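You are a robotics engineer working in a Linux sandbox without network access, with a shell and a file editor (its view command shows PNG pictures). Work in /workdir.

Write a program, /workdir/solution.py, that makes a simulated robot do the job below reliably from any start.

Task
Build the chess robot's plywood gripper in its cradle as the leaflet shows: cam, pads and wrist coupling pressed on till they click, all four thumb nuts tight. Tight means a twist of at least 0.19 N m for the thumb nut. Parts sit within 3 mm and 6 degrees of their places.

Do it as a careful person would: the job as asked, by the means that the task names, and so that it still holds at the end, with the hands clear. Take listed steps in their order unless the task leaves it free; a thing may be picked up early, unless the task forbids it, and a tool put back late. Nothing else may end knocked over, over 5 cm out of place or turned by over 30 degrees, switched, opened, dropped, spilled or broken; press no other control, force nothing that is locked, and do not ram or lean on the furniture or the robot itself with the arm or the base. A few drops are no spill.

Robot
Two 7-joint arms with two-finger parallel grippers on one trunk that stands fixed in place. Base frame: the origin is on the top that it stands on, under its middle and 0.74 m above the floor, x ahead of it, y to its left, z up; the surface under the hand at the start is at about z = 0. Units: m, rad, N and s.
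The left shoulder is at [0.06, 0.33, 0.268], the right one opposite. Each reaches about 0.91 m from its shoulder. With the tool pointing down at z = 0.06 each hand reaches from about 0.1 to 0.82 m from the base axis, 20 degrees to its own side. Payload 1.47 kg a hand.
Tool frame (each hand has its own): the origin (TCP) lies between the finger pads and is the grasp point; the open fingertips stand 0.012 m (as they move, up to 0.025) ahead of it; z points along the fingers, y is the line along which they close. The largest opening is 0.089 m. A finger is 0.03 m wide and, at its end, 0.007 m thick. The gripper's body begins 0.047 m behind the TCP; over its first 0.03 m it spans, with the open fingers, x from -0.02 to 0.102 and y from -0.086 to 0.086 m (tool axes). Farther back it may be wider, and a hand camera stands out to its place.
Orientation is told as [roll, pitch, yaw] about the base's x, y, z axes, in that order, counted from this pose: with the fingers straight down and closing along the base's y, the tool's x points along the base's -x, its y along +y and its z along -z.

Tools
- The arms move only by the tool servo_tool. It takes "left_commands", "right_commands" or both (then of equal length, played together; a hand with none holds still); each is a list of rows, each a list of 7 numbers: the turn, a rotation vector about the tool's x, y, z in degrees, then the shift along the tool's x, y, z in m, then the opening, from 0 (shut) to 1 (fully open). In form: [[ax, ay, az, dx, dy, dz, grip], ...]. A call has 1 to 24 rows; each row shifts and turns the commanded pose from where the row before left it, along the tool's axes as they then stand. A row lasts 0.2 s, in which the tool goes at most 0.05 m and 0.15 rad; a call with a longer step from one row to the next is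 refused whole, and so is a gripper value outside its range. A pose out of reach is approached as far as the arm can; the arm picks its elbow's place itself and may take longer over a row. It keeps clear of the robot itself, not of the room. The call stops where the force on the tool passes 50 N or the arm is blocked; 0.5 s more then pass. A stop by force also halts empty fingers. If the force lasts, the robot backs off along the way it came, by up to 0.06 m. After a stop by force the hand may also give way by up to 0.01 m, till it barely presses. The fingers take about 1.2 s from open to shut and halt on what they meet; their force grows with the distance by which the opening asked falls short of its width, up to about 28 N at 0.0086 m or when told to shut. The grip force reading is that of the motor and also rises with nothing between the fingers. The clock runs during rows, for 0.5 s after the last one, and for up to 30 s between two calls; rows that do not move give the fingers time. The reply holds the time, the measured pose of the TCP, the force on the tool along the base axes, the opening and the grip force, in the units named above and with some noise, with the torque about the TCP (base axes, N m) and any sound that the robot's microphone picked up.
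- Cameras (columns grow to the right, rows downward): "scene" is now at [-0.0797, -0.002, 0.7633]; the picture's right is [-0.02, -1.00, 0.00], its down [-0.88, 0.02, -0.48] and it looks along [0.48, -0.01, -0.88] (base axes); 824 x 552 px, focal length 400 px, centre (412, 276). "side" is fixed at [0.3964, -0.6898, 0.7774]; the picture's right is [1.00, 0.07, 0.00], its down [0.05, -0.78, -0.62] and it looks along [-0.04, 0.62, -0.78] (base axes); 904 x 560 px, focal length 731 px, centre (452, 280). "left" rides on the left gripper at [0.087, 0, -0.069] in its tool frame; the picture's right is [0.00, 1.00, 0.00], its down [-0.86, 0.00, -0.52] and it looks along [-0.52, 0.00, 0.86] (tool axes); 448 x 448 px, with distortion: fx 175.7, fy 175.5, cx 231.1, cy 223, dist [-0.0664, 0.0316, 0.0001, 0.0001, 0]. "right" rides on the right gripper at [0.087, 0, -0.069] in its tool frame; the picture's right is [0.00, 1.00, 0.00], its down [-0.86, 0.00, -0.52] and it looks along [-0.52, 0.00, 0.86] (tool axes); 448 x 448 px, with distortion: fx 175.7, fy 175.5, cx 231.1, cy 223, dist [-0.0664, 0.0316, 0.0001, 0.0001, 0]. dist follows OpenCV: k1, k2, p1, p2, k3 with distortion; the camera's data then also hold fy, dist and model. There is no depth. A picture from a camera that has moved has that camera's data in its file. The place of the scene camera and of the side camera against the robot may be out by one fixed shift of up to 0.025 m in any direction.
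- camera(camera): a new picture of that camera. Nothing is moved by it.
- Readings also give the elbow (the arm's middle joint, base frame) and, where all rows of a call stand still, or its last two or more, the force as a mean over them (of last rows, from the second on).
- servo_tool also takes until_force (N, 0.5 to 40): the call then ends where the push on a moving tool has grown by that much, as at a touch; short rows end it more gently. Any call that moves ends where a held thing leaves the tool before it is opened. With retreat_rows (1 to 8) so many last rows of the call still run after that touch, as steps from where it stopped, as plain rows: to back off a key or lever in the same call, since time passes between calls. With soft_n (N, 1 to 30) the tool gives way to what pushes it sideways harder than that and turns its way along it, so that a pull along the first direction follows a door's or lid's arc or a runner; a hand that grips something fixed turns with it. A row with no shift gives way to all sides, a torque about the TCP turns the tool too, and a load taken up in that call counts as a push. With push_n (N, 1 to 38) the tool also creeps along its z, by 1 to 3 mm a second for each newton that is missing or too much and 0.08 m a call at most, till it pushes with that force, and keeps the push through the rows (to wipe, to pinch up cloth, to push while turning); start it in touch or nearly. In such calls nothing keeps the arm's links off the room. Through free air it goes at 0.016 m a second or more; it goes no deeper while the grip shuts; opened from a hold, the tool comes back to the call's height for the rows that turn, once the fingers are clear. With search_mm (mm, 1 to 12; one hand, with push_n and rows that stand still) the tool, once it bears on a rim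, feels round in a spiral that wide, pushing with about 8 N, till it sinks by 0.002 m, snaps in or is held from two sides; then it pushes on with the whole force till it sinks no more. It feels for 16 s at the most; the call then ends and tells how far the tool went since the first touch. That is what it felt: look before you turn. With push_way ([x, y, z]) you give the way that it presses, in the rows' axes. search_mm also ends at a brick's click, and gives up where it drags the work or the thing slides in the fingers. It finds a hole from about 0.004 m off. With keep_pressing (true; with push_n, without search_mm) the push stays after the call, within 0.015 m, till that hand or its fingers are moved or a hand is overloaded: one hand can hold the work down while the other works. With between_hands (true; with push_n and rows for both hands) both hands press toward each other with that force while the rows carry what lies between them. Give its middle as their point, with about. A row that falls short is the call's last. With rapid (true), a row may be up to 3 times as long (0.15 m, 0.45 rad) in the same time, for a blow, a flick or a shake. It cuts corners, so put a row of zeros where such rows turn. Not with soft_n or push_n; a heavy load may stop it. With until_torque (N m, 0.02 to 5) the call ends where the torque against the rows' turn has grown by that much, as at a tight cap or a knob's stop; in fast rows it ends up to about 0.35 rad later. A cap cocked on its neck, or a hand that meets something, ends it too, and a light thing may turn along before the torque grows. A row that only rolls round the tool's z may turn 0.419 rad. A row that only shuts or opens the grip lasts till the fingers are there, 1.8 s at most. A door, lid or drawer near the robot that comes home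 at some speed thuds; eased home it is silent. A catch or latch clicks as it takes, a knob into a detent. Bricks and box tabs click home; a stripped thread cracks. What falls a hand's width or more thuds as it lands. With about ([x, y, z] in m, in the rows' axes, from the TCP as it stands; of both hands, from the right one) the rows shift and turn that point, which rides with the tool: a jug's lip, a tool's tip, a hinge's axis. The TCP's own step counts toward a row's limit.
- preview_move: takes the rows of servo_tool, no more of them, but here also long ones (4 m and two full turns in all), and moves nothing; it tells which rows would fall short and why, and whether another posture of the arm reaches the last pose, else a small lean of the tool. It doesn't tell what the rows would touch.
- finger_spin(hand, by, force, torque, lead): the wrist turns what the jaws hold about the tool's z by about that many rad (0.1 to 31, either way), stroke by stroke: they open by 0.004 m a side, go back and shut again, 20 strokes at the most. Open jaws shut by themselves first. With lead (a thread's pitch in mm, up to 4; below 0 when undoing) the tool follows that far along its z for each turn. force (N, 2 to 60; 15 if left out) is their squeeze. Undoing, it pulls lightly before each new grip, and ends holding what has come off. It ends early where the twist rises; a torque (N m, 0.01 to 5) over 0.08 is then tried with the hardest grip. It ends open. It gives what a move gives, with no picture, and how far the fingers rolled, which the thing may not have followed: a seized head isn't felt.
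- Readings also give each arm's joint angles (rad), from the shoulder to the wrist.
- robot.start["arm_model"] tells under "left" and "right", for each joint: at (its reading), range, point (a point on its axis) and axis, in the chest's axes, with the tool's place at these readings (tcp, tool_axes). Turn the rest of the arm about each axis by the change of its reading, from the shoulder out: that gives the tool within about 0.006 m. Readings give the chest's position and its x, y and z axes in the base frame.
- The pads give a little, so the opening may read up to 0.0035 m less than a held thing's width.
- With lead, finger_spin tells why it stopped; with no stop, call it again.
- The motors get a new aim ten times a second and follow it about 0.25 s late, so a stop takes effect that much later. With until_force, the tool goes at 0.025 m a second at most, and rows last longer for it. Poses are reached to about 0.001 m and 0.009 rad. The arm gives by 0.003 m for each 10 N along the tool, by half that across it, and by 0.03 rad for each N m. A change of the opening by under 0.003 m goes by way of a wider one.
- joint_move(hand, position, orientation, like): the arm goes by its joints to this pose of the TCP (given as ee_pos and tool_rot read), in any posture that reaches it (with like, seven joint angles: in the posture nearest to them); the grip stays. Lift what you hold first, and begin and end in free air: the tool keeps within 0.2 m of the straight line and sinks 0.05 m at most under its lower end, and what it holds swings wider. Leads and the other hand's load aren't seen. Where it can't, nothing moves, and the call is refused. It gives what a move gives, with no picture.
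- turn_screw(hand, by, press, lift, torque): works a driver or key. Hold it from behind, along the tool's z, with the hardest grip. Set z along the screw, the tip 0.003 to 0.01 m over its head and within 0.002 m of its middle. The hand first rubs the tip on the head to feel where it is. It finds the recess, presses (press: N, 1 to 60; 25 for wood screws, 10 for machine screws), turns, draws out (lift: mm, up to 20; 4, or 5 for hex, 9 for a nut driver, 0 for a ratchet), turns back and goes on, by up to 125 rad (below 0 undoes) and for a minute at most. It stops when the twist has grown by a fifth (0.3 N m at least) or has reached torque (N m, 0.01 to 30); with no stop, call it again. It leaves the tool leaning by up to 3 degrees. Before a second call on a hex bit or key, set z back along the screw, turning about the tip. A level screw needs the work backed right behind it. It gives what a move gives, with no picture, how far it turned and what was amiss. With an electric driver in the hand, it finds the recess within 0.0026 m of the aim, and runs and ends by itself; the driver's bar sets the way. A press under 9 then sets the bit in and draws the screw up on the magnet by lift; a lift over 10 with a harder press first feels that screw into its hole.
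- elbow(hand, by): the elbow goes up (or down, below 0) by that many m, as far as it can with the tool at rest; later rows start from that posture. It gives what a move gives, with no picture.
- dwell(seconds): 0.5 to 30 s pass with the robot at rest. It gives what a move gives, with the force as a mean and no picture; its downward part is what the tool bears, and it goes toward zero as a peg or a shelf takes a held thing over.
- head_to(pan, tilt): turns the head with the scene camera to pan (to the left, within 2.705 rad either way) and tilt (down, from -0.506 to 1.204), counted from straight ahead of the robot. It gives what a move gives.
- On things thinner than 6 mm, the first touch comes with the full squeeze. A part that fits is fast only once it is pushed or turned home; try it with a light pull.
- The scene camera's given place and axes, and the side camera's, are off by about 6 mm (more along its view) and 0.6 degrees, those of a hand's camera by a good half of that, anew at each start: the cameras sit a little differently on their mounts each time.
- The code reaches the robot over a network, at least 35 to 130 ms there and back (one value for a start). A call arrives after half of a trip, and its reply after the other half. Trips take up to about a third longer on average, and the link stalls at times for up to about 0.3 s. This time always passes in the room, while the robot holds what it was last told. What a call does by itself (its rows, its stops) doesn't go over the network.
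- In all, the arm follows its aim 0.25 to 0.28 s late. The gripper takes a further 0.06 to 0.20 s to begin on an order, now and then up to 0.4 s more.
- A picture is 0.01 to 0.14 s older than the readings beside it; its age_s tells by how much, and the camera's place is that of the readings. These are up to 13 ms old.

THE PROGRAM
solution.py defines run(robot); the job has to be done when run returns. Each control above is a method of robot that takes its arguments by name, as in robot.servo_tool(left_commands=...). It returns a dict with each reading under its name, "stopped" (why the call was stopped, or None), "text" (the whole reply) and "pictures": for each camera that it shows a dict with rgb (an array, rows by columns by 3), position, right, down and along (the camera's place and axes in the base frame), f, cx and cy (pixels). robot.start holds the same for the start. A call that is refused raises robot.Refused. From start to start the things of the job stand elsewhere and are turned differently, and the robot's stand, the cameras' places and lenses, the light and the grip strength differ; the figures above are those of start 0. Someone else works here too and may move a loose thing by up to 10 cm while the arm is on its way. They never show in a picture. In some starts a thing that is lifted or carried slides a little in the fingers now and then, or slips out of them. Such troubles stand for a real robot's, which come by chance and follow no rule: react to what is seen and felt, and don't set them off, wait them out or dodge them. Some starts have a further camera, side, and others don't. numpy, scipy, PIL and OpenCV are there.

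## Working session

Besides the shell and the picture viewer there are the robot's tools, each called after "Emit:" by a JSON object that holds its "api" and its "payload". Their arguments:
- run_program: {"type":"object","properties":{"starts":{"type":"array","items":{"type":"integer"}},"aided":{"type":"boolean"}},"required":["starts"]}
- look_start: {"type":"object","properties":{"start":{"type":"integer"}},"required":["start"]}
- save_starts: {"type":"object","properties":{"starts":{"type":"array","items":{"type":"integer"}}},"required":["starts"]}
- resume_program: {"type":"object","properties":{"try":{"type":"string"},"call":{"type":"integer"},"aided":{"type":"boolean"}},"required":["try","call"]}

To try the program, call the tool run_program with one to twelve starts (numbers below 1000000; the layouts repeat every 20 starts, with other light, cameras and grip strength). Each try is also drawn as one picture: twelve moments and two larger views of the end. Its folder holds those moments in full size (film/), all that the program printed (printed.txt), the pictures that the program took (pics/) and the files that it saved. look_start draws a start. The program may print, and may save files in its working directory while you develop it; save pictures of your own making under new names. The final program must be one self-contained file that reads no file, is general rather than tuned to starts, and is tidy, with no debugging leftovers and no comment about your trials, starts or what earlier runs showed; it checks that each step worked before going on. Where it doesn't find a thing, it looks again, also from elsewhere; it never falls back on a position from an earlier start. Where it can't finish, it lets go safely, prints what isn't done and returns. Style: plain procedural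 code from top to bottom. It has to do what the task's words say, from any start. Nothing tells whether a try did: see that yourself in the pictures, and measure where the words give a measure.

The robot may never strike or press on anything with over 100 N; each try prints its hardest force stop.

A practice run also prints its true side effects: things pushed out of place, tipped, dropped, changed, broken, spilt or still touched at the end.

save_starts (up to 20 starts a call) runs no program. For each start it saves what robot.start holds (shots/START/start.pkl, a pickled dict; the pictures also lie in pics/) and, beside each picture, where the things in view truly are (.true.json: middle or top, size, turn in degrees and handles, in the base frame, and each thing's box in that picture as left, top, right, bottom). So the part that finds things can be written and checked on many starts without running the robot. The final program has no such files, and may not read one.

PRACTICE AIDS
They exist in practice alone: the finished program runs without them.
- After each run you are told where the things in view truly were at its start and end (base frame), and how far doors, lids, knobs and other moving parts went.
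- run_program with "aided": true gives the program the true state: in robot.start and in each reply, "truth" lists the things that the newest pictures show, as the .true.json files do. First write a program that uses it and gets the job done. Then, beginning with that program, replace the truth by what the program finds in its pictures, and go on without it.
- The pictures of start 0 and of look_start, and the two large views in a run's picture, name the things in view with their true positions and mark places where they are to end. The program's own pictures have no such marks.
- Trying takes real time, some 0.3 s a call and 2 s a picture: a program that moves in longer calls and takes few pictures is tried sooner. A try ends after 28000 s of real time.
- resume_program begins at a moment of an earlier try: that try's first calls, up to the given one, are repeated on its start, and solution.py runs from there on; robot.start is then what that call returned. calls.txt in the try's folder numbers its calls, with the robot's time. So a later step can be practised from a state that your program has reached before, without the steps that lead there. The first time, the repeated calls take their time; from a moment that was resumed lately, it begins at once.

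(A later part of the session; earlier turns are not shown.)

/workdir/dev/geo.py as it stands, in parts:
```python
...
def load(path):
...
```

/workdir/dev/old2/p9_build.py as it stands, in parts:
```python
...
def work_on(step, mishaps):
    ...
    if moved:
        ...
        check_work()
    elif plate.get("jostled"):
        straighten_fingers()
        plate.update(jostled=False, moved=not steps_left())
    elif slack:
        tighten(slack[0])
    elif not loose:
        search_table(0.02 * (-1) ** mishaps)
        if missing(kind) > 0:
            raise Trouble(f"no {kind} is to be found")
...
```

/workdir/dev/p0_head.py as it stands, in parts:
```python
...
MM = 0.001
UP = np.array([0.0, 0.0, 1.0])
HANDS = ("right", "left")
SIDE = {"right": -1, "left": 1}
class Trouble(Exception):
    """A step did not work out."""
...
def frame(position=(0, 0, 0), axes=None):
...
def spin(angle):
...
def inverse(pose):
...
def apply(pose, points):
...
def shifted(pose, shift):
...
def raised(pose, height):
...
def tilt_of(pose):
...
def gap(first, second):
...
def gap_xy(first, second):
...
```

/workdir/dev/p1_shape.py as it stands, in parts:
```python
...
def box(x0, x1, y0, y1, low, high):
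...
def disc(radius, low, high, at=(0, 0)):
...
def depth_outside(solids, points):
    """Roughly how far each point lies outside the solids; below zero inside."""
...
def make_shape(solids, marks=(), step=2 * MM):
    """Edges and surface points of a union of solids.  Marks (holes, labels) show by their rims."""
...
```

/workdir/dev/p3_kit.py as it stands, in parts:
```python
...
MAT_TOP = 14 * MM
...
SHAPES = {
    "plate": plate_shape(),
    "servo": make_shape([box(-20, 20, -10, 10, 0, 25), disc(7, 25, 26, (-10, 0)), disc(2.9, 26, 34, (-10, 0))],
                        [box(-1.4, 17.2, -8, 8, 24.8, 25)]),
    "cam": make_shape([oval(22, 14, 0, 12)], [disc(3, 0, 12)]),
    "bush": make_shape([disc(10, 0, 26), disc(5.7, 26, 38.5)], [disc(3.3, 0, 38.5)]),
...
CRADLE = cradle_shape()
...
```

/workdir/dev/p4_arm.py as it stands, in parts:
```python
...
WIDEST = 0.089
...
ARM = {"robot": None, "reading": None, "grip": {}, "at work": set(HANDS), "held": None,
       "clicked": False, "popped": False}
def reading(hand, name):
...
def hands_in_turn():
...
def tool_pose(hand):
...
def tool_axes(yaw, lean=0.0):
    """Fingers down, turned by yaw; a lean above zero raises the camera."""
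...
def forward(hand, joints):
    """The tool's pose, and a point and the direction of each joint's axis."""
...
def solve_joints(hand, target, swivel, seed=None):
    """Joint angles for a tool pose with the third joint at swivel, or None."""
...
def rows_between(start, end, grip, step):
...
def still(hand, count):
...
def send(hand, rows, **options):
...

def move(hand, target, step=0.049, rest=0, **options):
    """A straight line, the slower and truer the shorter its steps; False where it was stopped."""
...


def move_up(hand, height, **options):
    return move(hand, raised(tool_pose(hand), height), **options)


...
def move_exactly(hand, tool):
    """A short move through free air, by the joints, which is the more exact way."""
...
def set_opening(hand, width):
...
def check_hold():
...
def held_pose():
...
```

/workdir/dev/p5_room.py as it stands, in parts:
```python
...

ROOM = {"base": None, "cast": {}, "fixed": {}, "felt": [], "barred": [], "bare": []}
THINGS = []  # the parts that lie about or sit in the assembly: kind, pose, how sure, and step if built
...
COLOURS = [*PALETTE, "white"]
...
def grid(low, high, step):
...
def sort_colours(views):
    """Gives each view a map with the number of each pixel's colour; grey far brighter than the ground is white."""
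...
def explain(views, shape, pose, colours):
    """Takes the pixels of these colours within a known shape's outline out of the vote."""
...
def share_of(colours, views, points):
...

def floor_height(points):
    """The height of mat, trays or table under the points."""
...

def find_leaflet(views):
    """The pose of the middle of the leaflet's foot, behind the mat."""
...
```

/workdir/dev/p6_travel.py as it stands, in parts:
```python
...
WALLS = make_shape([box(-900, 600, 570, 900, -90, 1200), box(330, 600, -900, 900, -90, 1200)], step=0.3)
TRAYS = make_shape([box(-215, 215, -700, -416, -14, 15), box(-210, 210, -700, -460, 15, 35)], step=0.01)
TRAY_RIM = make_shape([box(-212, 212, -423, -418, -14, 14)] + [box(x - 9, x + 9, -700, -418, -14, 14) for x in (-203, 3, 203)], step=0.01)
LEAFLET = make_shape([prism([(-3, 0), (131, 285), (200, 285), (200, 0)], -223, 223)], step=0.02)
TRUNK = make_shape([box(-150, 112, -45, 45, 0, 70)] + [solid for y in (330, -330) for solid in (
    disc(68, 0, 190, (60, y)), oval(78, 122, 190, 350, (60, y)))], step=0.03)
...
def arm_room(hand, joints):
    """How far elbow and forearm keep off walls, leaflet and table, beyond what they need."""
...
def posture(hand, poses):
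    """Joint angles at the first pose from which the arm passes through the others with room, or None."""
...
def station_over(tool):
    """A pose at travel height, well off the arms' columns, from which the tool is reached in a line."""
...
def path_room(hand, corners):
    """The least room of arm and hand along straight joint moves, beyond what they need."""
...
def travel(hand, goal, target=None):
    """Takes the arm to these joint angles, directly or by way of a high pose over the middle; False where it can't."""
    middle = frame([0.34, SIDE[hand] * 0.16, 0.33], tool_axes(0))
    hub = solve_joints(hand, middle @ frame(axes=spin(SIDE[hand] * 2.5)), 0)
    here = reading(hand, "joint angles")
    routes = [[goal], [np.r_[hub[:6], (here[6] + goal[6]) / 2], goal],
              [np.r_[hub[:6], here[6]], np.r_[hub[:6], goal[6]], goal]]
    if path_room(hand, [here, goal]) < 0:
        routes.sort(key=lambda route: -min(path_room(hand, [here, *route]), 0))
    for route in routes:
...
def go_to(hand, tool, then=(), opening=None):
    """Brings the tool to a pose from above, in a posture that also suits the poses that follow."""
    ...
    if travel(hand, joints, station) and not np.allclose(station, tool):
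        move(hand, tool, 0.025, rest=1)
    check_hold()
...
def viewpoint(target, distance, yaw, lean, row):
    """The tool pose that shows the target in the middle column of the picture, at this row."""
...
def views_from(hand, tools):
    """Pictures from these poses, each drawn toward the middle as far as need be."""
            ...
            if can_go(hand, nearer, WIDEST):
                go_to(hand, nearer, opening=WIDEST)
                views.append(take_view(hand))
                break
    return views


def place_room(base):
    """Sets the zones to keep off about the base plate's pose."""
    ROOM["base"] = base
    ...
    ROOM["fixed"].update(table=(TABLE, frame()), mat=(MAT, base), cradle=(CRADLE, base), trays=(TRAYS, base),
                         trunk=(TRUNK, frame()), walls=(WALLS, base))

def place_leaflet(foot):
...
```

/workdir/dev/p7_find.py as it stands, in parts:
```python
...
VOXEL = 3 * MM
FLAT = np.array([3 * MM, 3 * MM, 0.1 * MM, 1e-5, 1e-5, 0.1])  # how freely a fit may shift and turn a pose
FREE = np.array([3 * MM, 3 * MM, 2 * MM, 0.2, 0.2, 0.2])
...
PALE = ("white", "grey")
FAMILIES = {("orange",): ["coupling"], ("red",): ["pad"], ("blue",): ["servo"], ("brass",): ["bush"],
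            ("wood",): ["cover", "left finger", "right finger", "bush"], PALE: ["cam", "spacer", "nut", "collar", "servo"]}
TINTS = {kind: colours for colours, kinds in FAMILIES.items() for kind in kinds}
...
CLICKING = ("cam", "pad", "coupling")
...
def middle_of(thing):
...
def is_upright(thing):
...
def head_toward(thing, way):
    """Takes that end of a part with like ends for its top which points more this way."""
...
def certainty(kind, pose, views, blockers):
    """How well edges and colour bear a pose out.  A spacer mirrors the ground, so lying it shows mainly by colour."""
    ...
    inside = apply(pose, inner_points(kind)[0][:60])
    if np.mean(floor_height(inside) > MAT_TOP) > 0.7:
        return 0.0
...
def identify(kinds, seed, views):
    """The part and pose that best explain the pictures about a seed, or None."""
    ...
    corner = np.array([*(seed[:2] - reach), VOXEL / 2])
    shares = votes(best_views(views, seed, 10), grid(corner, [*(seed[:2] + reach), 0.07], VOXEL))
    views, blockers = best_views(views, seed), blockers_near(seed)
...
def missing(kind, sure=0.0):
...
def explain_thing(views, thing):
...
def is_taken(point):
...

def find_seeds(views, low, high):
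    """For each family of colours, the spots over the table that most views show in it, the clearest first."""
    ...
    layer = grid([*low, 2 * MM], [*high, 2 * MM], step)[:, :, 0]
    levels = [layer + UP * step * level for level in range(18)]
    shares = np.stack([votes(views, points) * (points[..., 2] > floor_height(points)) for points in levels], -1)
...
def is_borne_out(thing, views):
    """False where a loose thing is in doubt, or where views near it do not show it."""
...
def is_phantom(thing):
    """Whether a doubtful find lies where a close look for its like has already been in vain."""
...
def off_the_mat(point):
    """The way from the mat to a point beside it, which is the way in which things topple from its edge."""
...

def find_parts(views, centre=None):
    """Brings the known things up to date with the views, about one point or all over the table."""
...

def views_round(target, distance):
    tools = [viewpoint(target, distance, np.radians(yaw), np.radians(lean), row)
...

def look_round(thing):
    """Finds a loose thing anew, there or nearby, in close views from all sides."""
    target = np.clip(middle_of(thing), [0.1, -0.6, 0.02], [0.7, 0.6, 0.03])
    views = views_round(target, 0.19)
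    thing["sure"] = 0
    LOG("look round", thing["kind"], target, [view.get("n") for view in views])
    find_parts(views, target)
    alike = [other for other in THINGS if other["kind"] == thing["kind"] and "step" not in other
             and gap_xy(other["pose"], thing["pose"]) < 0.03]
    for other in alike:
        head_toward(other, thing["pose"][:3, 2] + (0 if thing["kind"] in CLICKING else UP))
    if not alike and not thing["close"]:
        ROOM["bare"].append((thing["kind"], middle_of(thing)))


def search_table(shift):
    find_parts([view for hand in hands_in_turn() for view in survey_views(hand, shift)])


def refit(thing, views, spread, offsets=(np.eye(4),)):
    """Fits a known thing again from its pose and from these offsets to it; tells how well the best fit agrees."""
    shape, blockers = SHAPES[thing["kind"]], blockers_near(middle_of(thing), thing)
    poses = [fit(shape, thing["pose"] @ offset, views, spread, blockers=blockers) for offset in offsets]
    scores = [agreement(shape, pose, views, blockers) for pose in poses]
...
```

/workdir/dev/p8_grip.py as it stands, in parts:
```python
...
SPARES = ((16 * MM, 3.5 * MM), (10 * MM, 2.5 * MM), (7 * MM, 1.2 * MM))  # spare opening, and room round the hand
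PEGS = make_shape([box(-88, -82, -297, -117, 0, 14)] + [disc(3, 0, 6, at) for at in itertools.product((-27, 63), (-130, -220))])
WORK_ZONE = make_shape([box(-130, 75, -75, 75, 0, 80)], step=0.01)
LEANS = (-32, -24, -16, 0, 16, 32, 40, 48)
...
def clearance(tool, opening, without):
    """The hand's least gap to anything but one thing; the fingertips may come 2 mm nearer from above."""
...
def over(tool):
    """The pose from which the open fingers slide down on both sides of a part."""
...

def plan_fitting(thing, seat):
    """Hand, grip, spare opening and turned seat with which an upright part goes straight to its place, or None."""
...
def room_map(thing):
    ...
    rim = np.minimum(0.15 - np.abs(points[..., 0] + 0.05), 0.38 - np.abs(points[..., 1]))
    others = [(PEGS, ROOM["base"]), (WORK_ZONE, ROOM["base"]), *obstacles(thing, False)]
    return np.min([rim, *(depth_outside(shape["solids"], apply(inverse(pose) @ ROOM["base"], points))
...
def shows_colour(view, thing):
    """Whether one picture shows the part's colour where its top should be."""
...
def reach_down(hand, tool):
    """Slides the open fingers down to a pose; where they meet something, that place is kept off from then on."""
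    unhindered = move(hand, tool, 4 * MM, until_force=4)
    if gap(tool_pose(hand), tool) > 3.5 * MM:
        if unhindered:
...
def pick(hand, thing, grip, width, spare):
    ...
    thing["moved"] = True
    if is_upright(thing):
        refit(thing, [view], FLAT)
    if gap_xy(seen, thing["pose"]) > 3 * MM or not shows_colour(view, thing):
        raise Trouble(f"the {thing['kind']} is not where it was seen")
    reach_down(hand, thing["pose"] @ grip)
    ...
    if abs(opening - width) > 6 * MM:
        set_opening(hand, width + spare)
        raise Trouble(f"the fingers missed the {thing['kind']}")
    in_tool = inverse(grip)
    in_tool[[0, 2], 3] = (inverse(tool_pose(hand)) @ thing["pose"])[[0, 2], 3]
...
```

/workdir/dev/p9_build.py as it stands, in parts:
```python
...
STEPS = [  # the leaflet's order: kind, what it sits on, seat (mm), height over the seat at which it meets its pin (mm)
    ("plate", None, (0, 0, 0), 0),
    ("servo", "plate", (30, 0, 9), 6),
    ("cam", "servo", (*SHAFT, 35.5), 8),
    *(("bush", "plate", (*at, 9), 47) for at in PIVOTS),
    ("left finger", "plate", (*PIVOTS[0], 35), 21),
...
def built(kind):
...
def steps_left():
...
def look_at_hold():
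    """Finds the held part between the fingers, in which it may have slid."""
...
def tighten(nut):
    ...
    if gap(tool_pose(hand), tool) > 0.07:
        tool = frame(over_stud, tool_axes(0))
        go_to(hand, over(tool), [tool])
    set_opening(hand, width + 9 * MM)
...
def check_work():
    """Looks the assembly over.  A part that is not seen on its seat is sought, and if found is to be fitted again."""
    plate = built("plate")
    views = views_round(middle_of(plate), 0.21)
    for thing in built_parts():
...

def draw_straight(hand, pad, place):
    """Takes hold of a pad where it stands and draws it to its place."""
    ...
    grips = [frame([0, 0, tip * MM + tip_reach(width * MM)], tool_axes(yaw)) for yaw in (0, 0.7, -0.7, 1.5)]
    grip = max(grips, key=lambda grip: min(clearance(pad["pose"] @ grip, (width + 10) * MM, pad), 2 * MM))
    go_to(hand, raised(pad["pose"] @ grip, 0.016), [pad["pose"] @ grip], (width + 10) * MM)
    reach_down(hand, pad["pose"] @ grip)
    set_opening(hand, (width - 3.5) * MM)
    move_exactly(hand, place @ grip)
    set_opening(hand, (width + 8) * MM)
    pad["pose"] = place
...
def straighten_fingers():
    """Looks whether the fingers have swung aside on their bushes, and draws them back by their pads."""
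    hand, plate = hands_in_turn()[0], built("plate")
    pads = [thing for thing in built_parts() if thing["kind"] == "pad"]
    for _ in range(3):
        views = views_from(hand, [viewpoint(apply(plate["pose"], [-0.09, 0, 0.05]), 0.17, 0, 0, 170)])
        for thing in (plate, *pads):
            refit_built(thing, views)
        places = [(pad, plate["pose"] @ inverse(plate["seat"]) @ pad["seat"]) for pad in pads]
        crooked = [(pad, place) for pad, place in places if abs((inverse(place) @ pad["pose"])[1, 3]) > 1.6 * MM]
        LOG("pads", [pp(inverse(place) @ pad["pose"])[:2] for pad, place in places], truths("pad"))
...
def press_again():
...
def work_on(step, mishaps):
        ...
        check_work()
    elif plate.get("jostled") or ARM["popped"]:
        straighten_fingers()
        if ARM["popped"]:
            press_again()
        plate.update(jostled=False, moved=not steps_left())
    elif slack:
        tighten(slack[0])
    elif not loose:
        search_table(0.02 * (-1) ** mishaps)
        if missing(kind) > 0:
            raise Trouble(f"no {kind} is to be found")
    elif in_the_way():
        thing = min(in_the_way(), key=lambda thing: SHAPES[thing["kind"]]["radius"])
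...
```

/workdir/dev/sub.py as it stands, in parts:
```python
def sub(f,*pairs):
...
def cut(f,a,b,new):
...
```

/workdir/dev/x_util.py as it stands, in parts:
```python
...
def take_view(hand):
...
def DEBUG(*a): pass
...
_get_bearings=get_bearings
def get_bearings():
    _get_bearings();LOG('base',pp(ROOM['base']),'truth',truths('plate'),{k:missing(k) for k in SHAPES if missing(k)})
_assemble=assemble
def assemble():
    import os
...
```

```bash
cd /workdir/dev
cat p1_shape.py p3_kit.py; sed -n 1,30p p0_head.py
```

```text
# ---------------------------------------------------------------- shapes: unions of convex prisms

def prism(outline, low, high, smooth=False):
    """A convex upright prism from sizes in mm; a smooth one has no upright edges."""
    outline = np.array(outline, float) * MM
    along = np.roll(outline, -1, 0) - outline
    if np.sum(outline[:, 0] * along[:, 1] - outline[:, 1] * along[:, 0]) < 0:
        return prism(outline[::-1] / MM, low, high, smooth)
    sides = unit(np.c_[along[:, 1], -along[:, 0], np.zeros(len(along))])
    corners = np.vstack([np.c_[outline, np.full(len(outline), z * MM)] for z in (low, high)])
    return {"outline": outline, "low": low * MM, "high": high * MM, "smooth": smooth, "corners": corners,
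            "normals": np.vstack([sides, UP, -UP]),
            "offsets": np.r_[dot(sides[:, :2], outline), high * MM, -low * MM],
            "middle": corners.mean(0), "radius": np.linalg.norm(corners - corners.mean(0), axis=1).max()}


def box(x0, x1, y0, y1, low, high):
    return prism([(x0, y0), (x1, y0), (x1, y1), (x0, y1)], low, high)


def polygon(radius, count):
    angles = np.arange(count) * 2 * np.pi / count
    return radius * np.c_[np.cos(angles), np.sin(angles)]


def oval(radius_x, radius_y, low, high, at=(0, 0)):
    return prism(polygon(1, 16 if radius_x < 4 else 32) * [radius_x, radius_y] + at, low, high, True)


def disc(radius, low, high, at=(0, 0)):
    return oval(radius, radius, low, high, at)


def bar(start, end, width, low, high):
    along = unit(np.subtract(end, start))
    side = np.array([-along[1], along[0]]) * width / 2
    return prism([start - side, end - side, end + side, start + side], low, high)


def depth_outside(solids, points):
    """Roughly how far each point lies outside the solids; below zero inside."""
    columns = np.reshape(points, (-1, 3)).T
    depths = np.min([(s["normals"] @ columns - s["offsets"][:, None]).max(0) for s in solids], axis=0)
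    return depths.reshape(np.shape(points)[:-1])


def solid_edges(solid, step):
    """Rows of point, direction, normals of the two faces that meet there, outline-only flag."""
    rows = []
    outline, normals = solid["outline"], solid["normals"][:-2]
    for i, (start, end) in enumerate(zip(outline, np.roll(outline, -1, 0))):
        count = max(1, round(np.linalg.norm(end - start) / step))
        along = np.r_[unit(end - start), 0]
        for share in (np.arange(count) + 0.5) / count:
            for z, face in ((solid["low"], -UP), (solid["high"], UP)):
                rows.append(np.r_[start + share * (end - start), z, along, face, normals[i], 0])
        count = max(1, round((solid["high"] - solid["low"]) / step))
        for share in (np.arange(count) + 0.5) / count:
            z = solid["low"] + share * (solid["high"] - solid["low"])
            rows.append(np.r_[start, z, UP, normals[i - 1], normals[i], solid["smooth"]])
    return np.array(rows)


def make_shape(solids, marks=(), step=2 * MM):
    """Edges and surface points of a union of solids.  Marks (holes, labels) show by their rims."""
    wires = [solid_edges(solid, step) for solid in solids]
    edges = np.vstack(wires)
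    point, first, second = edges[:, 0:3], edges[:, 6:9], edges[:, 9:12]
    free_first = depth_outside(solids, point + 0.2 * MM * (first - second)) > 0
    free_second = depth_outside(solids, point + 0.2 * MM * (second - first)) > 0
    free_corner = depth_outside(solids, point + 0.2 * MM * (first + second)) > 0
    edges = edges[(free_first & free_second) | (free_second & ~free_corner) | (edges[:, 12] > 0) & free_corner]
    for mark in marks:
        rim = solid_edges(mark, step)
        rim = rim[np.abs(rim[:, 8]) > 0.5]
        rim[:, 9:12] = rim[:, 6:9]
        edges = np.vstack([edges, rim[np.abs(depth_outside(solids, rim[:, 0:3])) < 0.1 * MM]])
    corners = np.vstack([solid["corners"] for solid in solids])
    middle = (corners.min(0) + corners.max(0)) / 2
    return {"solids": solids, "marks": marks, "wires": [wire[:, 0:3] for wire in wires],
            "corners": corners, "middle": middle, "radius": np.linalg.norm(corners - middle, axis=1).max(), "point": edges[:, 0:3], "along": edges[:, 3:6],
            "first": edges[:, 6:9], "second": edges[:, 9:12], "outline_only": edges[:, 12] > 0}


def gap_between(shape, pose, other, other_pose):
    """Roughly the distance between two shapes; below zero where they overlap."""
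    relative = inverse(pose) @ other_pose
    least = depth_outside(shape["solids"], apply(relative, other["middle"])) - other["radius"]
    if least > 0.03:
        return least
    return min(depth_outside(shape["solids"], apply(relative, other["point"])).min(),
               depth_outside(other["solids"], apply(inverse(relative), shape["point"])).min())


def hidden(solids, points, eye):
    """Which of the points the solids hide from the eye."""
    result = np.zeros(len(points), bool)
    rays = eye - points
    offsets = np.array([solid["middle"] for solid in solids])[:, None] - points
    misses = offsets - np.clip(dot(offsets, rays) / dot(rays, rays), 0, 1)[..., None] * rays
    close = dot(misses, misses) < np.array([[solid["radius"] ** 2] for solid in solids])
    for number in np.flatnonzero(close.any(1)):
        solid, near = solids[number], close[number]
        room = solid["offsets"][:, None] - 0.3 * MM - solid["normals"] @ points[near].T
        rate = solid["normals"] @ rays[near].T + 1e-12
        enter = np.where(rate < 0, room / rate, 0).max(0)
        leave = np.where(rate > 0, room / rate, 1).min(0)
        result[near] |= np.maximum(enter, 0) < np.minimum(leave, 1)
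    return result


# ---------------------------------------------------------------- the kit, in mm

MAT_TOP = 14 * MM
STUDS = [(45, 45), (45, -45), (-45, 45), (-45, -45)]
PIVOTS = [(-20, 24), (-20, -24)]
SHAFT = (20, 0)
FINGER_TIP = (-98, 0)


def plate_shape():
    solids = [box(-58, 58, -58, 58, 0, 9), box(-56, -47, -36, 36, 9, 35), box(-56, -47, -11, 11, 35, 44),
              box(4, 9.3, -16, 16, 9, 15), box(50.7, 56, -16, 16, 9, 15),
              box(9.3, 50.7, 10.7, 16, 9, 15), box(9.3, 50.7, -16, -10.7, 9, 15)]
    return make_shape(solids + [disc(3, 9, 78, at) for at in STUDS] + [disc(3, 9, 56, at) for at in PIVOTS], step=4 * MM)


def cradle_shape():
    solids = [box(-125, -109, -55, 55, 0, 35)]
    for side in (1, -1):
        solids += [box(58.9 * side, 70.7 * side, -35, 35, 0, 7), box(-35, 35, 58.9 * side, 70.7 * side, 0, 7)]
    return make_shape(solids, step=4 * MM)


def finger_shape(side):
    spine = [(48, 0), (-44, 0), (-72, 13 * side), FINGER_TIP]
    solids = [disc(17, 0, 12), disc(3, 12, 22.5, FINGER_TIP)] + [disc(7, 0, 12, at) for at in spine]
    solids += [bar(start, end, 14.1, 0, 12) for start, end in zip(spine, spine[1:])]
    return make_shape(solids, [disc(6.1, 0, 12)], step=3 * MM)


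def ring_shape(radius, height, bore):
    return make_shape([disc(radius, 0, height)], [disc(bore, 0, height)])


SHAPES = {
    "plate": plate_shape(),
    "servo": make_shape([box(-20, 20, -10, 10, 0, 25), disc(7, 25, 26, (-10, 0)), disc(2.9, 26, 34, (-10, 0))],
                        [box(-1.4, 17.2, -8, 8, 24.8, 25)]),
    "cam": make_shape([oval(22, 14, 0, 12)], [disc(3, 0, 12)]),
    "bush": make_shape([disc(10, 0, 26), disc(5.7, 26, 38.5)], [disc(3.3, 0, 38.5)]),
    "left finger": finger_shape(1),
    "right finger": finger_shape(-1),
    "collar": ring_shape(10, 9, 3.5),
    "pad": ring_shape(9, 14, 3.1),
    "spacer": ring_shape(6.9, 49, 3.4),
    "cover": make_shape([box(-58, 58, -58, 58, 0, 6), disc(7, 6, 22.5)], [disc(3.6, 0, 6, at) for at in STUDS], 3 * MM),
    "nut": make_shape([disc(7, 0, 4), disc(12.8, 4, 13)], [disc(3.1, 0, 13)]),
    "coupling": ring_shape(18, 18, 7),
}
CRADLE = cradle_shape()
BASE = make_shape(SHAPES["plate"]["solids"] + CRADLE["solids"], step=4 * MM)


def tip_reach(opening):
    """How far the fingertips stand ahead of the tool's point."""
    return np.interp(opening, [0, 0.02, 0.04, 0.06, 0.075, 0.089], [24.6, 25, 24.2, 21.5, 17.8, 12.4]) * MM


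@functools.cache
def hand_shape(opening_mm):
    """Fingers, body, camera and wrist, the last three with room to spare."""
    half, tip = opening_mm / 2, tip_reach(opening_mm * MM) / MM
    solids = [box(-26, 36, -55, 55, -75, -43), box(-41, 41, -57, 57, -150, -75), box(30, 109, -29, 29, -117, -50),
              prism(polygon(56, 8), -300, -150)]
    for side in (1, -1):
        for width, thick, low, high in ((15, 7, 0, 17), (16, 13, 17, 42), (16, 21, 42, 50), (16, 29, 50, 58),
                                        (16, 38, 58, 66), (14, min(52, 90 - half), 66, 105)):
            solids.append(box(-width, width, half * side, (half + thick) * side, tip - high, tip - low))
    return make_shape(solids, step=8 * MM)


def hand_at(opening):
    return hand_shape(round(float(opening) / MM))


@functools.cache
def finger_outlines(opening_mm):
    """The gripper as its camera sees it, a little enlarged."""
    half, tip = opening_mm / 2, tip_reach(opening_mm * MM) / MM
    solids = [box(-40, 40, -70, 70, -200, -42)]
    for side in (1, -1):
        for thick, low, high in ((8.5, -1, 15), (15, 15, 38), (26, 38, 50), (45, 50, 105)):
            solids.append(box(-17, 17, (half - 0.7) * side, (half + thick) * side, tip - high, tip - low))
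    return solids


"""Builds the plywood gripper in its cradle, in the leaflet's order.

The hand cameras are calibrated on the base plate.  Every part is found by fitting its edges in
several pictures, stood upright if need be, measured again in the fingers, set on under force
control and looked at afterwards.  Lengths are in metres unless they are multiplied by MM.
"""
import functools
import itertools
import re
import time

import cv2
import numpy as np
from scipy import ndimage
from scipy.spatial.transform import Rotation

MM = 0.001
UP = np.array([0.0, 0.0, 1.0])
HANDS = ("right", "left")
SIDE = {"right": -1, "left": 1}


class Trouble(Exception):
    """A step did not work out."""


# ---------------------------------------------------------------- poses (4 x 4 matrices)

def frame(position=(0, 0, 0), axes=None):
    pose = np.eye(4)
```

```bash
cd /workdir/dev; mkdir -p old3; cp p[0-9]*.py x_util.py old3/; python3 - <<'E'
from sub import *
# arms
cut('p4_arm.py','def move(hand, target','def move_up','''def move(hand, target, step=0.049, rest=0, within=1.0, **options):
    """A straight line in such steps, made good where it does not end within so much; False where it was stopped."""
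    for _ in range(2):
        rows = rows_between(tool_pose(hand), target, ARM["grip"][hand], step) + still(hand, rest)
        if any(send(hand, rows[first:first + 24], **options)["stopped"] for first in range(0, len(rows), 24)):
            return False
        if gap(tool_pose(hand), target) < within:
            break
    return True


''')
# travel
sub('p6_travel.py',
('''    """Takes the arm to these joint angles, directly or by way of a high pose over the middle; False where it can't."""
    middle = frame([0.34, SIDE[hand] * 0.16, 0.33], tool_axes(0))
    hub = solve_joints(hand, middle @ frame(axes=spin(SIDE[hand] * 2.5)), 0)
    here = reading(hand, "joint angles")
    routes = [[goal], [np.r_[hub[:6], (here[6] + goal[6]) / 2], goal],
              [np.r_[hub[:6], here[6]], np.r_[hub[:6], goal[6]], goal]]
    if path_room(hand, [here, goal]) < 0:
''','''    """Takes the arm to these joint angles: directly, over the middle, or with the elbow first swung inward."""
    middle = frame([0.34, SIDE[hand] * 0.16, 0.33], tool_axes(-SIDE[hand] * 2.5))
    hub = max((solve_joints(hand, middle, swivel) for swivel in (0, 0.3, 0.6)),
              key=lambda joints: min(arm_room(hand, joints), 0))
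    here = reading(hand, "joint angles")
    routes = [[goal], [np.r_[hub[:6], (here[6] + goal[6]) / 2], goal],
              [np.r_[hub[:6], here[6]], np.r_[hub[:6], goal[6]], goal]]
    if path_room(hand, [here, goal]) < 0:
        routes += [[here + [-0.6, 0, 0.6, 0, 0, 0, 0], *route] for route in routes if arm_room(hand, here) < 0]
'''),
('move(hand, tool, 0.025, rest=1)','move(hand, tool, 0.025, rest=1, within=3.5 * MM)'),
('''                go_to(hand, nearer, opening=WIDEST)
                views.append(take_view(hand))
                break
''','''                try:
                    go_to(hand, nearer, opening=WIDEST)
                except Trouble as trouble:
                    print(f"Looking from elsewhere, as {trouble}.")
                    continue
                views.append(take_view(hand))
                break
'''),
('''trunk=(TRUNK, frame()), walls=(WALLS, base))''','''pegs=(PEGS, base), trunk=(TRUNK, frame()), walls=(WALLS, base))'''),
('''TRUNK = make_shape''','''PEGS = make_shape([disc(3, 0, 9, (-85, -120 - 58 * number)) for number in range(4)]
                  + [disc(3, 0, 6, at) for at in itertools.product((-27, 63), (-130, -220))])
LETTERING = make_shape([box(-191, -177, 236, 343, -1, 0)], step=0.01)
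TRUNK = make_shape'''))
# room
sub('p5_room.py',('"felt": [],','"relief": np.zeros((1, 1)), "felt": [],'))
cut('p5_room.py','def floor_height','def find_leaflet','''def map_relief():
    """Notes, for each mm round the cradle, the height of what a falling part would land on there, pins apart."""
    cells = apply(ROOM["base"], grid((-0.13, -0.08, 0), (0.08, 0.08, 0), MM)[:, :, 0])
    relief = ROOM["relief"] = np.zeros(cells.shape[:2])
    for shape, pose in [(CRADLE, ROOM["base"]), *((SHAPES[t["kind"]], t["pose"]) for t in THINGS if "step" in t)]:
        points = apply(inverse(pose), cells)
        for solid in shape["solids"]:
            if np.ptp(solid["outline"], axis=0).max() > 8 * MM:
                points[..., 2] = solid["middle"][2]
                under = depth_outside([solid], points) < -1.5 * MM
                relief[under] = np.maximum(relief[under], pose[2, 3] + solid["high"] - MAT_TOP)


def over_trays(points):
    x, y, _ = np.moveaxis(apply(inverse(ROOM["base"]), points), -1, 0)
    return (np.abs(x) < 0.21) & (y < -0.417)


def floor_height(points):
    """The height of assembly, mat, trays or table under the points."""
    x, y, _ = np.moveaxis(apply(inverse(ROOM["base"]), points), -1, 0)
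    cells = np.ravel_multi_index(((x / MM + 130.5).astype(int), (y / MM + 80.5).astype(int)), ROOM["relief"].shape, "clip")
    return MAT_TOP * ((np.abs(x + 0.05) < 0.15) & (np.abs(y) < 0.38)) + 28 * MM * over_trays(points) + ROOM["relief"].take(cells)


''')
# finder
sub('p7_find.py',
('np.mean(floor_height(inside) > MAT_TOP) > 0.7','np.mean(over_trays(inside)) > 0.7'),
('[*(seed[:2] + reach), 0.07], VOXEL))','[*(seed[:2] + reach), max(0.07, floor_height(seed) + 0.05)], VOXEL))'),
('''def find_seeds(views, low, high):''','''def find_seeds(views, low, high, top):'''),
('for level in range(18)]','for level in range(round(top / step))]'))
cut('p7_find.py','def find_parts(views','def views_round','''def name_seeds(views, seeds, wanted, least, centre):
    """Adds the parts of the wanted kinds that the views show about the seeds with at least this certainty."""
    for colours in FAMILIES:
        for seed in seeds[colours][:60]:
            kinds = [kind for kind in FAMILIES[colours] if wanted(kind)]
            if kinds and not is_taken(seed) and share_of(colours, views, seed) > 0.4:
                thing = identify(kinds, seed, views)
                if thing and thing["sure"] > least and not is_phantom(thing):
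                    thing["close"] = centre is not None and np.linalg.norm(middle_of(thing)[:2] - centre[:2]) < 0.05
                    head_toward(thing, UP + off_the_mat(middle_of(thing)))
                    THINGS.append(thing)
                    LOG("found", thing["kind"], pp(thing["pose"]), "tilt", round(np.degrees(tilt_of(thing["pose"]))), round(thing["sure"], 2))
                    explain_thing(views, thing)


def find_parts(views, centre=None):
    """Brings the known things up to date with the views, about one point or all over the table."""
    low, high = ROOM["base"][:2, 3] + [[-0.31, -0.424], [0.23, 0.48]]
    if centre is not None:
        low, high = np.maximum(low, centre[:2] - 0.13), np.minimum(high, centre[:2] + 0.13)
    sort_colours(views)
    map_relief()
    THINGS[:] = [thing for thing in THINGS if is_borne_out(thing, views)]
    explain(views, CRADLE, ROOM["base"], ["wood", *PALE])
    explain(views, TRAY_RIM, ROOM["base"], PALE)
    explain(views, LETTERING, ROOM["base"], PALE)
    explain(views, TRAYS, ROOM["base"], ["orange", "red", "brass", "blue", "wood"])
    for name in ("leaflet", "trunk"):
        explain(views, *ROOM["fixed"][name], COLOURS[1:])
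    for thing in THINGS:
        explain_thing(views, thing)
    name_seeds(views, find_seeds(views, low, high, 0.072),
               lambda kind: missing(kind, 0.45 if kind == "servo" else 0.6) > 0, 0.3, centre)
    THINGS.sort(key=lambda thing: -thing["sure"])
    for number in reversed(range(len(THINGS))):
        if missing(THINGS[number]["kind"]) < 0:
            DEBUG(None, [THINGS[number]], 0)
            del THINGS[number]


def search_assembly():
    """Looks for lost parts on and among the built ones."""
    centre = apply(ROOM["base"], [-0.025, 0, 0.04])
    views = views_round(centre, 0.21)
    sort_colours(views)
    map_relief()
    explain(views, CRADLE, ROOM["base"], ["wood"])
    for thing in THINGS:
        explain(views, SHAPES[thing["kind"]], thing["pose"], TINTS[thing["kind"]])
    LOG("search assembly", [view.get("n") for view in views])
    seeds = find_seeds(views, centre[:2] - [0.115, 0.085], centre[:2] + [0.115, 0.085], 0.11)
    name_seeds(views, seeds, lambda kind: missing(kind) > 0, 0.4, centre)
    for thing in THINGS:
        if "step" not in thing and np.linalg.norm(middle_of(thing) - centre) < 0.12:
            thing["close"] = True


''')
cut('p7_find.py','def look_round(thing)','def search_table','''def look_round(thing):
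    """Finds a loose thing anew in close views from all sides: there, nearby, or straight under where it was held."""
    map_relief()
    middle = middle_of(thing)
    target = np.clip(middle, [0.1, -0.6, 0.02], [0.7, 0.6, max(0.03, floor_height(middle) + 0.01)])
    views = views_round(target, 0.19)
    thing["sure"] = 0
    LOG("look round", thing["kind"], target, [view.get("n") for view in views])
    find_parts(views, target)
    alike = [other for other in THINGS if other["kind"] == thing["kind"] and "step" not in other
             and gap_xy(other["pose"], thing["pose"]) < 0.03]
    for other in alike:
        head_toward(other, thing["pose"][:3, 2] + (0 if thing["kind"] in CLICKING else UP))
    if not alike and not thing["close"]:
        ROOM["bare"].append((thing["kind"], middle))
    if missing(thing["kind"]) > 0:
        drops = [frame(-drop * thing["pose"][2, :3]) for drop in np.arange(0, thing["pose"][2, 3] + MM, 4 * MM)]
        thing.update(sure=refit(thing, views, FREE, drops), close=True, moved=False)
        if thing["sure"] > 0.52:
            THINGS.append(thing)


''')
# grips
sub('p8_grip.py',
('''PEGS = make_shape([box(-88, -82, -297, -117, 0, 14)] + [disc(3, 0, 6, at) for at in itertools.product((-27, 63), (-130, -220))])
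''',''),
('[(PEGS, ROOM["base"]), (WORK_ZONE','[(WORK_ZONE'),
('''    unhindered = move(hand, tool, 4 * MM, until_force=4)
    if gap''','''    nearly = shifted(tool, 0.3 * (tool_pose(hand) - tool)[:3, 3])
    unhindered = all(move(hand, goal, 4 * MM, within=2.5 * MM if goal is tool else 1, until_force=4)
                     for goal in (nearly, tool))
    if gap'''),
('''    if is_upright(thing):
        refit(thing, [view], FLAT)
    if gap_xy(seen, thing["pose"]) > 3 * MM or not shows_colour(view, thing):
''','''    edges = refit(thing, [view], FLAT) if is_upright(thing) or "finger" in thing["kind"] else 1.0
    if edges < 0.25 or gap_xy(seen, thing["pose"]) > 3 * MM or not shows_colour(view, thing):
'''),
('''        set_opening(hand, width + spare)
        raise Trouble(f"the fingers missed''','''        set_opening(hand, width + spare)
        thing["close"] = thing["close"] and opening > 3 * MM
        raise Trouble(f"the fingers missed'''),
('''def plan_fitting(''','''def first_way(tools):
    """The first hand that gets down to one of these poses, and that pose."""
    for hand, tool in itertools.product(hands_in_turn(), tools):
        if posture(hand, [station_over(tool), over(tool), tool]) is not None:
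            return hand, tool
    raise Trouble("neither arm reaches")


def plan_fitting('''))
sub('p8_grip.py',('''        thing["close"] = thing["close"] and opening > 3 * MM
''','''        if opening < 3 * MM:
            ROOM["bare"].append((thing["kind"], middle_of(thing)))
'''))
# build
sub('p9_build.py',
('''        tool = frame(over_stud, tool_axes(0))
        go_to(hand''','''        hand, tool = first_way([frame(over_stud, tool_axes(yaw)) for yaw in (0, 1.5, -1.5)])
        go_to(hand'''),
('''def draw_straight(hand, pad, place):''','def draw_straight(pad, place):'),
('''    grip = max(grips, key=lambda grip: min(clearance(pad["pose"] @ grip, (width + 10) * MM, pad), 2 * MM))
    go_to(hand, raised(pad["pose"] @ grip, 0.016), [pad["pose"] @ grip], (width + 10) * MM)
    reach_down(hand, pad["pose"] @ grip)
    set_opening(hand, (width - 3.5) * MM)
    move_exactly(hand, place @ grip)
''','''    hand, tool = first_way(sorted((pad["pose"] @ grip for grip in grips),
                                  key=lambda tool: -min(clearance(tool, (width + 10) * MM, pad), 2 * MM)))
    go_to(hand, raised(tool, 0.02), [tool], (width + 10) * MM)
    reach_down(hand, tool)
    set_opening(hand, (width - 3.5) * MM)
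    move_exactly(hand, shifted(tool, (place - pad["pose"])[:3, 3] * [1, 1, 0]))
'''),
('draw_straight(hand, pad, place)','draw_straight(pad, place)'),
('''    hand, plate = hands_in_turn()[0], built("plate")
    pads =''','''    plate = built("plate")
    pads ='''),
('''        views = views_from(hand, [viewpoint(apply(plate["pose"], [-0.09, 0, 0.05]), 0.17, 0, 0, 170)])
''','''        views = views_from(hands_in_turn()[0], [viewpoint(apply(plate["pose"], [-0.09, 0, 0.05]), 0.17, 0, 0, 170)])
'''),
('''        places = [(pad, plate["pose"] @ inverse(plate["seat"]) @ pad["seat"]) for pad in pads]
''','''        on_plate = [plate["pose"] @ inverse(plate["seat"]) @ pad["seat"] for pad in pads]
        places = [(pad, shifted(place, (pad["seat"] - place)[:3, 3] / 3)) for pad, place in zip(pads, on_plate)]
'''),
('''    elif not loose:
        search_table(0.02 * (-1) ** mishaps)
        if missing''','''    elif not loose:
        search_assembly()
        if missing(kind) > 0:
            search_table(0.02 * (-1) ** mishaps)
        if missing'''),
('''    elif plate.get("jostled") or ARM["popped"]:
        straighten_fingers()
        if ARM["popped"]:
            press_again()
        plate.update(jostled=False, moved=not steps_left())
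''','''    elif plate.get("jostled"):
        plate["jostled"] = mishaps < 3
        straighten_fingers()
        plate.update(jostled=False, moved=not steps_left())
    elif ARM["popped"]:
        press_again()
        plate["jostled"] = True
'''),
('''    try:
        get_bearings()
        assemble()
''','''    try:
        for last_try in (False, False, True):
            try:
                get_bearings()
                break
            except (Trouble, robot.Refused):
                if last_try:
                    raise
        assemble()
'''))
E
cat >> x_util.py <<'E'
import os
START=int(os.getcwd().rpartition('start')[2]) if 'start' in os.getcwd() else 0
DROPS={100:[1,3,8,11,16,18,20],107:[2,-7,10,13,17,19,-20],108:[-3,4,9,-11,12,16,15],109:[7,14,20],112:[-2,-5,8,-9,-15,-16,17]}.get(START,[])
_set_on=set_on
def set_on(step,seat):
    held=ARM['held'];hand=held['hand'];rng=np.random.default_rng(START+step)
    if step in DROPS or -step in DROPS:
        own=-step in DROPS;DROPS.remove(-step if own else step)
        tool=raised(seat,(STEPS[step][3]+7)*MM)@inverse(held['in tool'])
        if own:
            go_to(hand,tool);look_at_hold();move_exactly(hand,raised(seat,(STEPS[step][3]+2.5)*MM)@inverse(held['in tool']))
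        else:
            p=apply(ROOM['base'],[rng.uniform(-0.07,0.05),rng.uniform(-0.05,0.05),0]);p[2]=0.2
            go_to(hand,frame(p,tool[:3,:3]))
        LOG('DROP',held['thing']['kind'],own,pp(held_pose()))
        set_opening(hand,held['width']+10*MM);held['lost']=True;take_view(hand);LOG('LANDED',truths(held['thing']['kind']))
        check_hold()
    _set_on(step,seat)
E
./mk.sh p[0-9]*.py x_util.py; python3 undef.py; cat > t60.py <<'E'
from devlib import *
import devlib
for k in [56,16,6,10,0,1,14,18,2,9]:
    s=pickle.load(open(f'/workdir/shots/{k}/start.pkl','rb'))
    class R: start=s;Refused=KeyError
    ARM['robot']=R;ARM['reading']=s
    ROOM["fixed"].update(trunk=(TRUNK, frame()), walls=(WALLS, frame([0.4, -0.09, 0])))
    place_leaflet(frame([0.5, 0, 0]))
    h='left';here=reading(h,'joint angles');path=[here]
    devlib.joint_line=lambda hand,j,t:path.append(j)
    postures = [np.array([outward, -0.9, 0, 1.4, 0, 1.5, 0]) for outward in (0, -0.15, -0.3)]
    goal = max(postures, key=lambda joints: min(arm_room(h, joints), 0))
    travel(h,goal);print(k,len(path),round(path_room(h,path),3),end=' ');o=[];t=[]
    for a,b in zip(path,path[1:]):
        for sh in np.linspace(0,1,6):
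            j=a+sh*(b-a);T,p,ax=forward(h,j);o.append(max((p[3]+0.11*ax[3])[1],(p[3]-0.11*ax[3])[1]));t.append(T[:3,3])
    print(np.round(o,3),t[5].round(2))
for h in HANDS: print([solve_joints(h,frame([0.34, SIDE[h] * 0.16, 0.33], tool_axes(-SIDE[h] * 2.5)),s) for s in (0,.3,.6)])
E
python3 t60.py
```

```text
unused ['begin', 'st']
56 3 -0.066 [0.471 0.463 0.455 0.445 0.436 0.426 0.426 0.425 0.419 0.409 0.394 0.377] [0.46 0.28 0.27]
16 3 -0.055 [0.468 0.454 0.438 0.422 0.405 0.387 0.387 0.393 0.395 0.393 0.387 0.377] [0.36 0.17 0.29]
6 3 -0.053 [0.467 0.452 0.436 0.42  0.403 0.387 0.387 0.387 0.387 0.384 0.381 0.377] [0.4  0.26 0.26]
10 3 -0.1 [0.499 0.496 0.491 0.485 0.477 0.469 0.469 0.479 0.475 0.455 0.422 0.377] [0.45 0.22 0.36]
0 3 -0.08 [0.489 0.478 0.465 0.451 0.436 0.421 0.421 0.422 0.418 0.409 0.395 0.377] [0.41 0.24 0.3 ]
1 4 -0.103 [0.519 0.498 0.47  0.437 0.399 0.359 0.359 0.359 0.359 0.359 0.359 0.359 0.359 0.365 0.37  0.373 0.376 0.377] [0.34 0.16 0.33]
14 3 -0.132 [0.539 0.53  0.519 0.505 0.49  0.472 0.472 0.469 0.458 0.438 0.411 0.377] [0.34 0.2  0.37]
18 3 -0.169 [0.566 0.565 0.561 0.554 0.545 0.534 0.534 0.526 0.505 0.472 0.428 0.377] [0.41 0.25 0.36]
2 2 0.005 [0.32  0.325 0.333 0.345 0.359 0.377] [0.21 0.38 0.8 ]
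9 4 -0.001 [0.368 0.354 0.346 0.343 0.348 0.359 0.359 0.359 0.359 0.359 0.359 0.359 0.359 0.365 0.37  0.373 0.376 0.377] [0.34 0.16 0.33]
[array([ 0.546 , -0.5147,  0.    ,  2.2288, -0.    ,  1.4276,  1.1876]), array([ 0.1454, -0.545 ,  0.3   ,  2.2256,  0.1551,  1.4426,  1.0256]), array([-0.3004, -0.6662,  0.6   ,  2.2115,  0.3572,  1.5099,  0.8118])]
[array([ 0.5454, -0.5148,  0.    ,  2.2288, -0.    ,  1.4275,  1.187 ]), array([ 0.1447, -0.5452,  0.3   ,  2.2256,  0.1551,  1.4425,  1.0249]), array([-0.3013, -0.6667,  0.6   ,  2.2116,  0.3573,  1.5099,  0.8109])]
```

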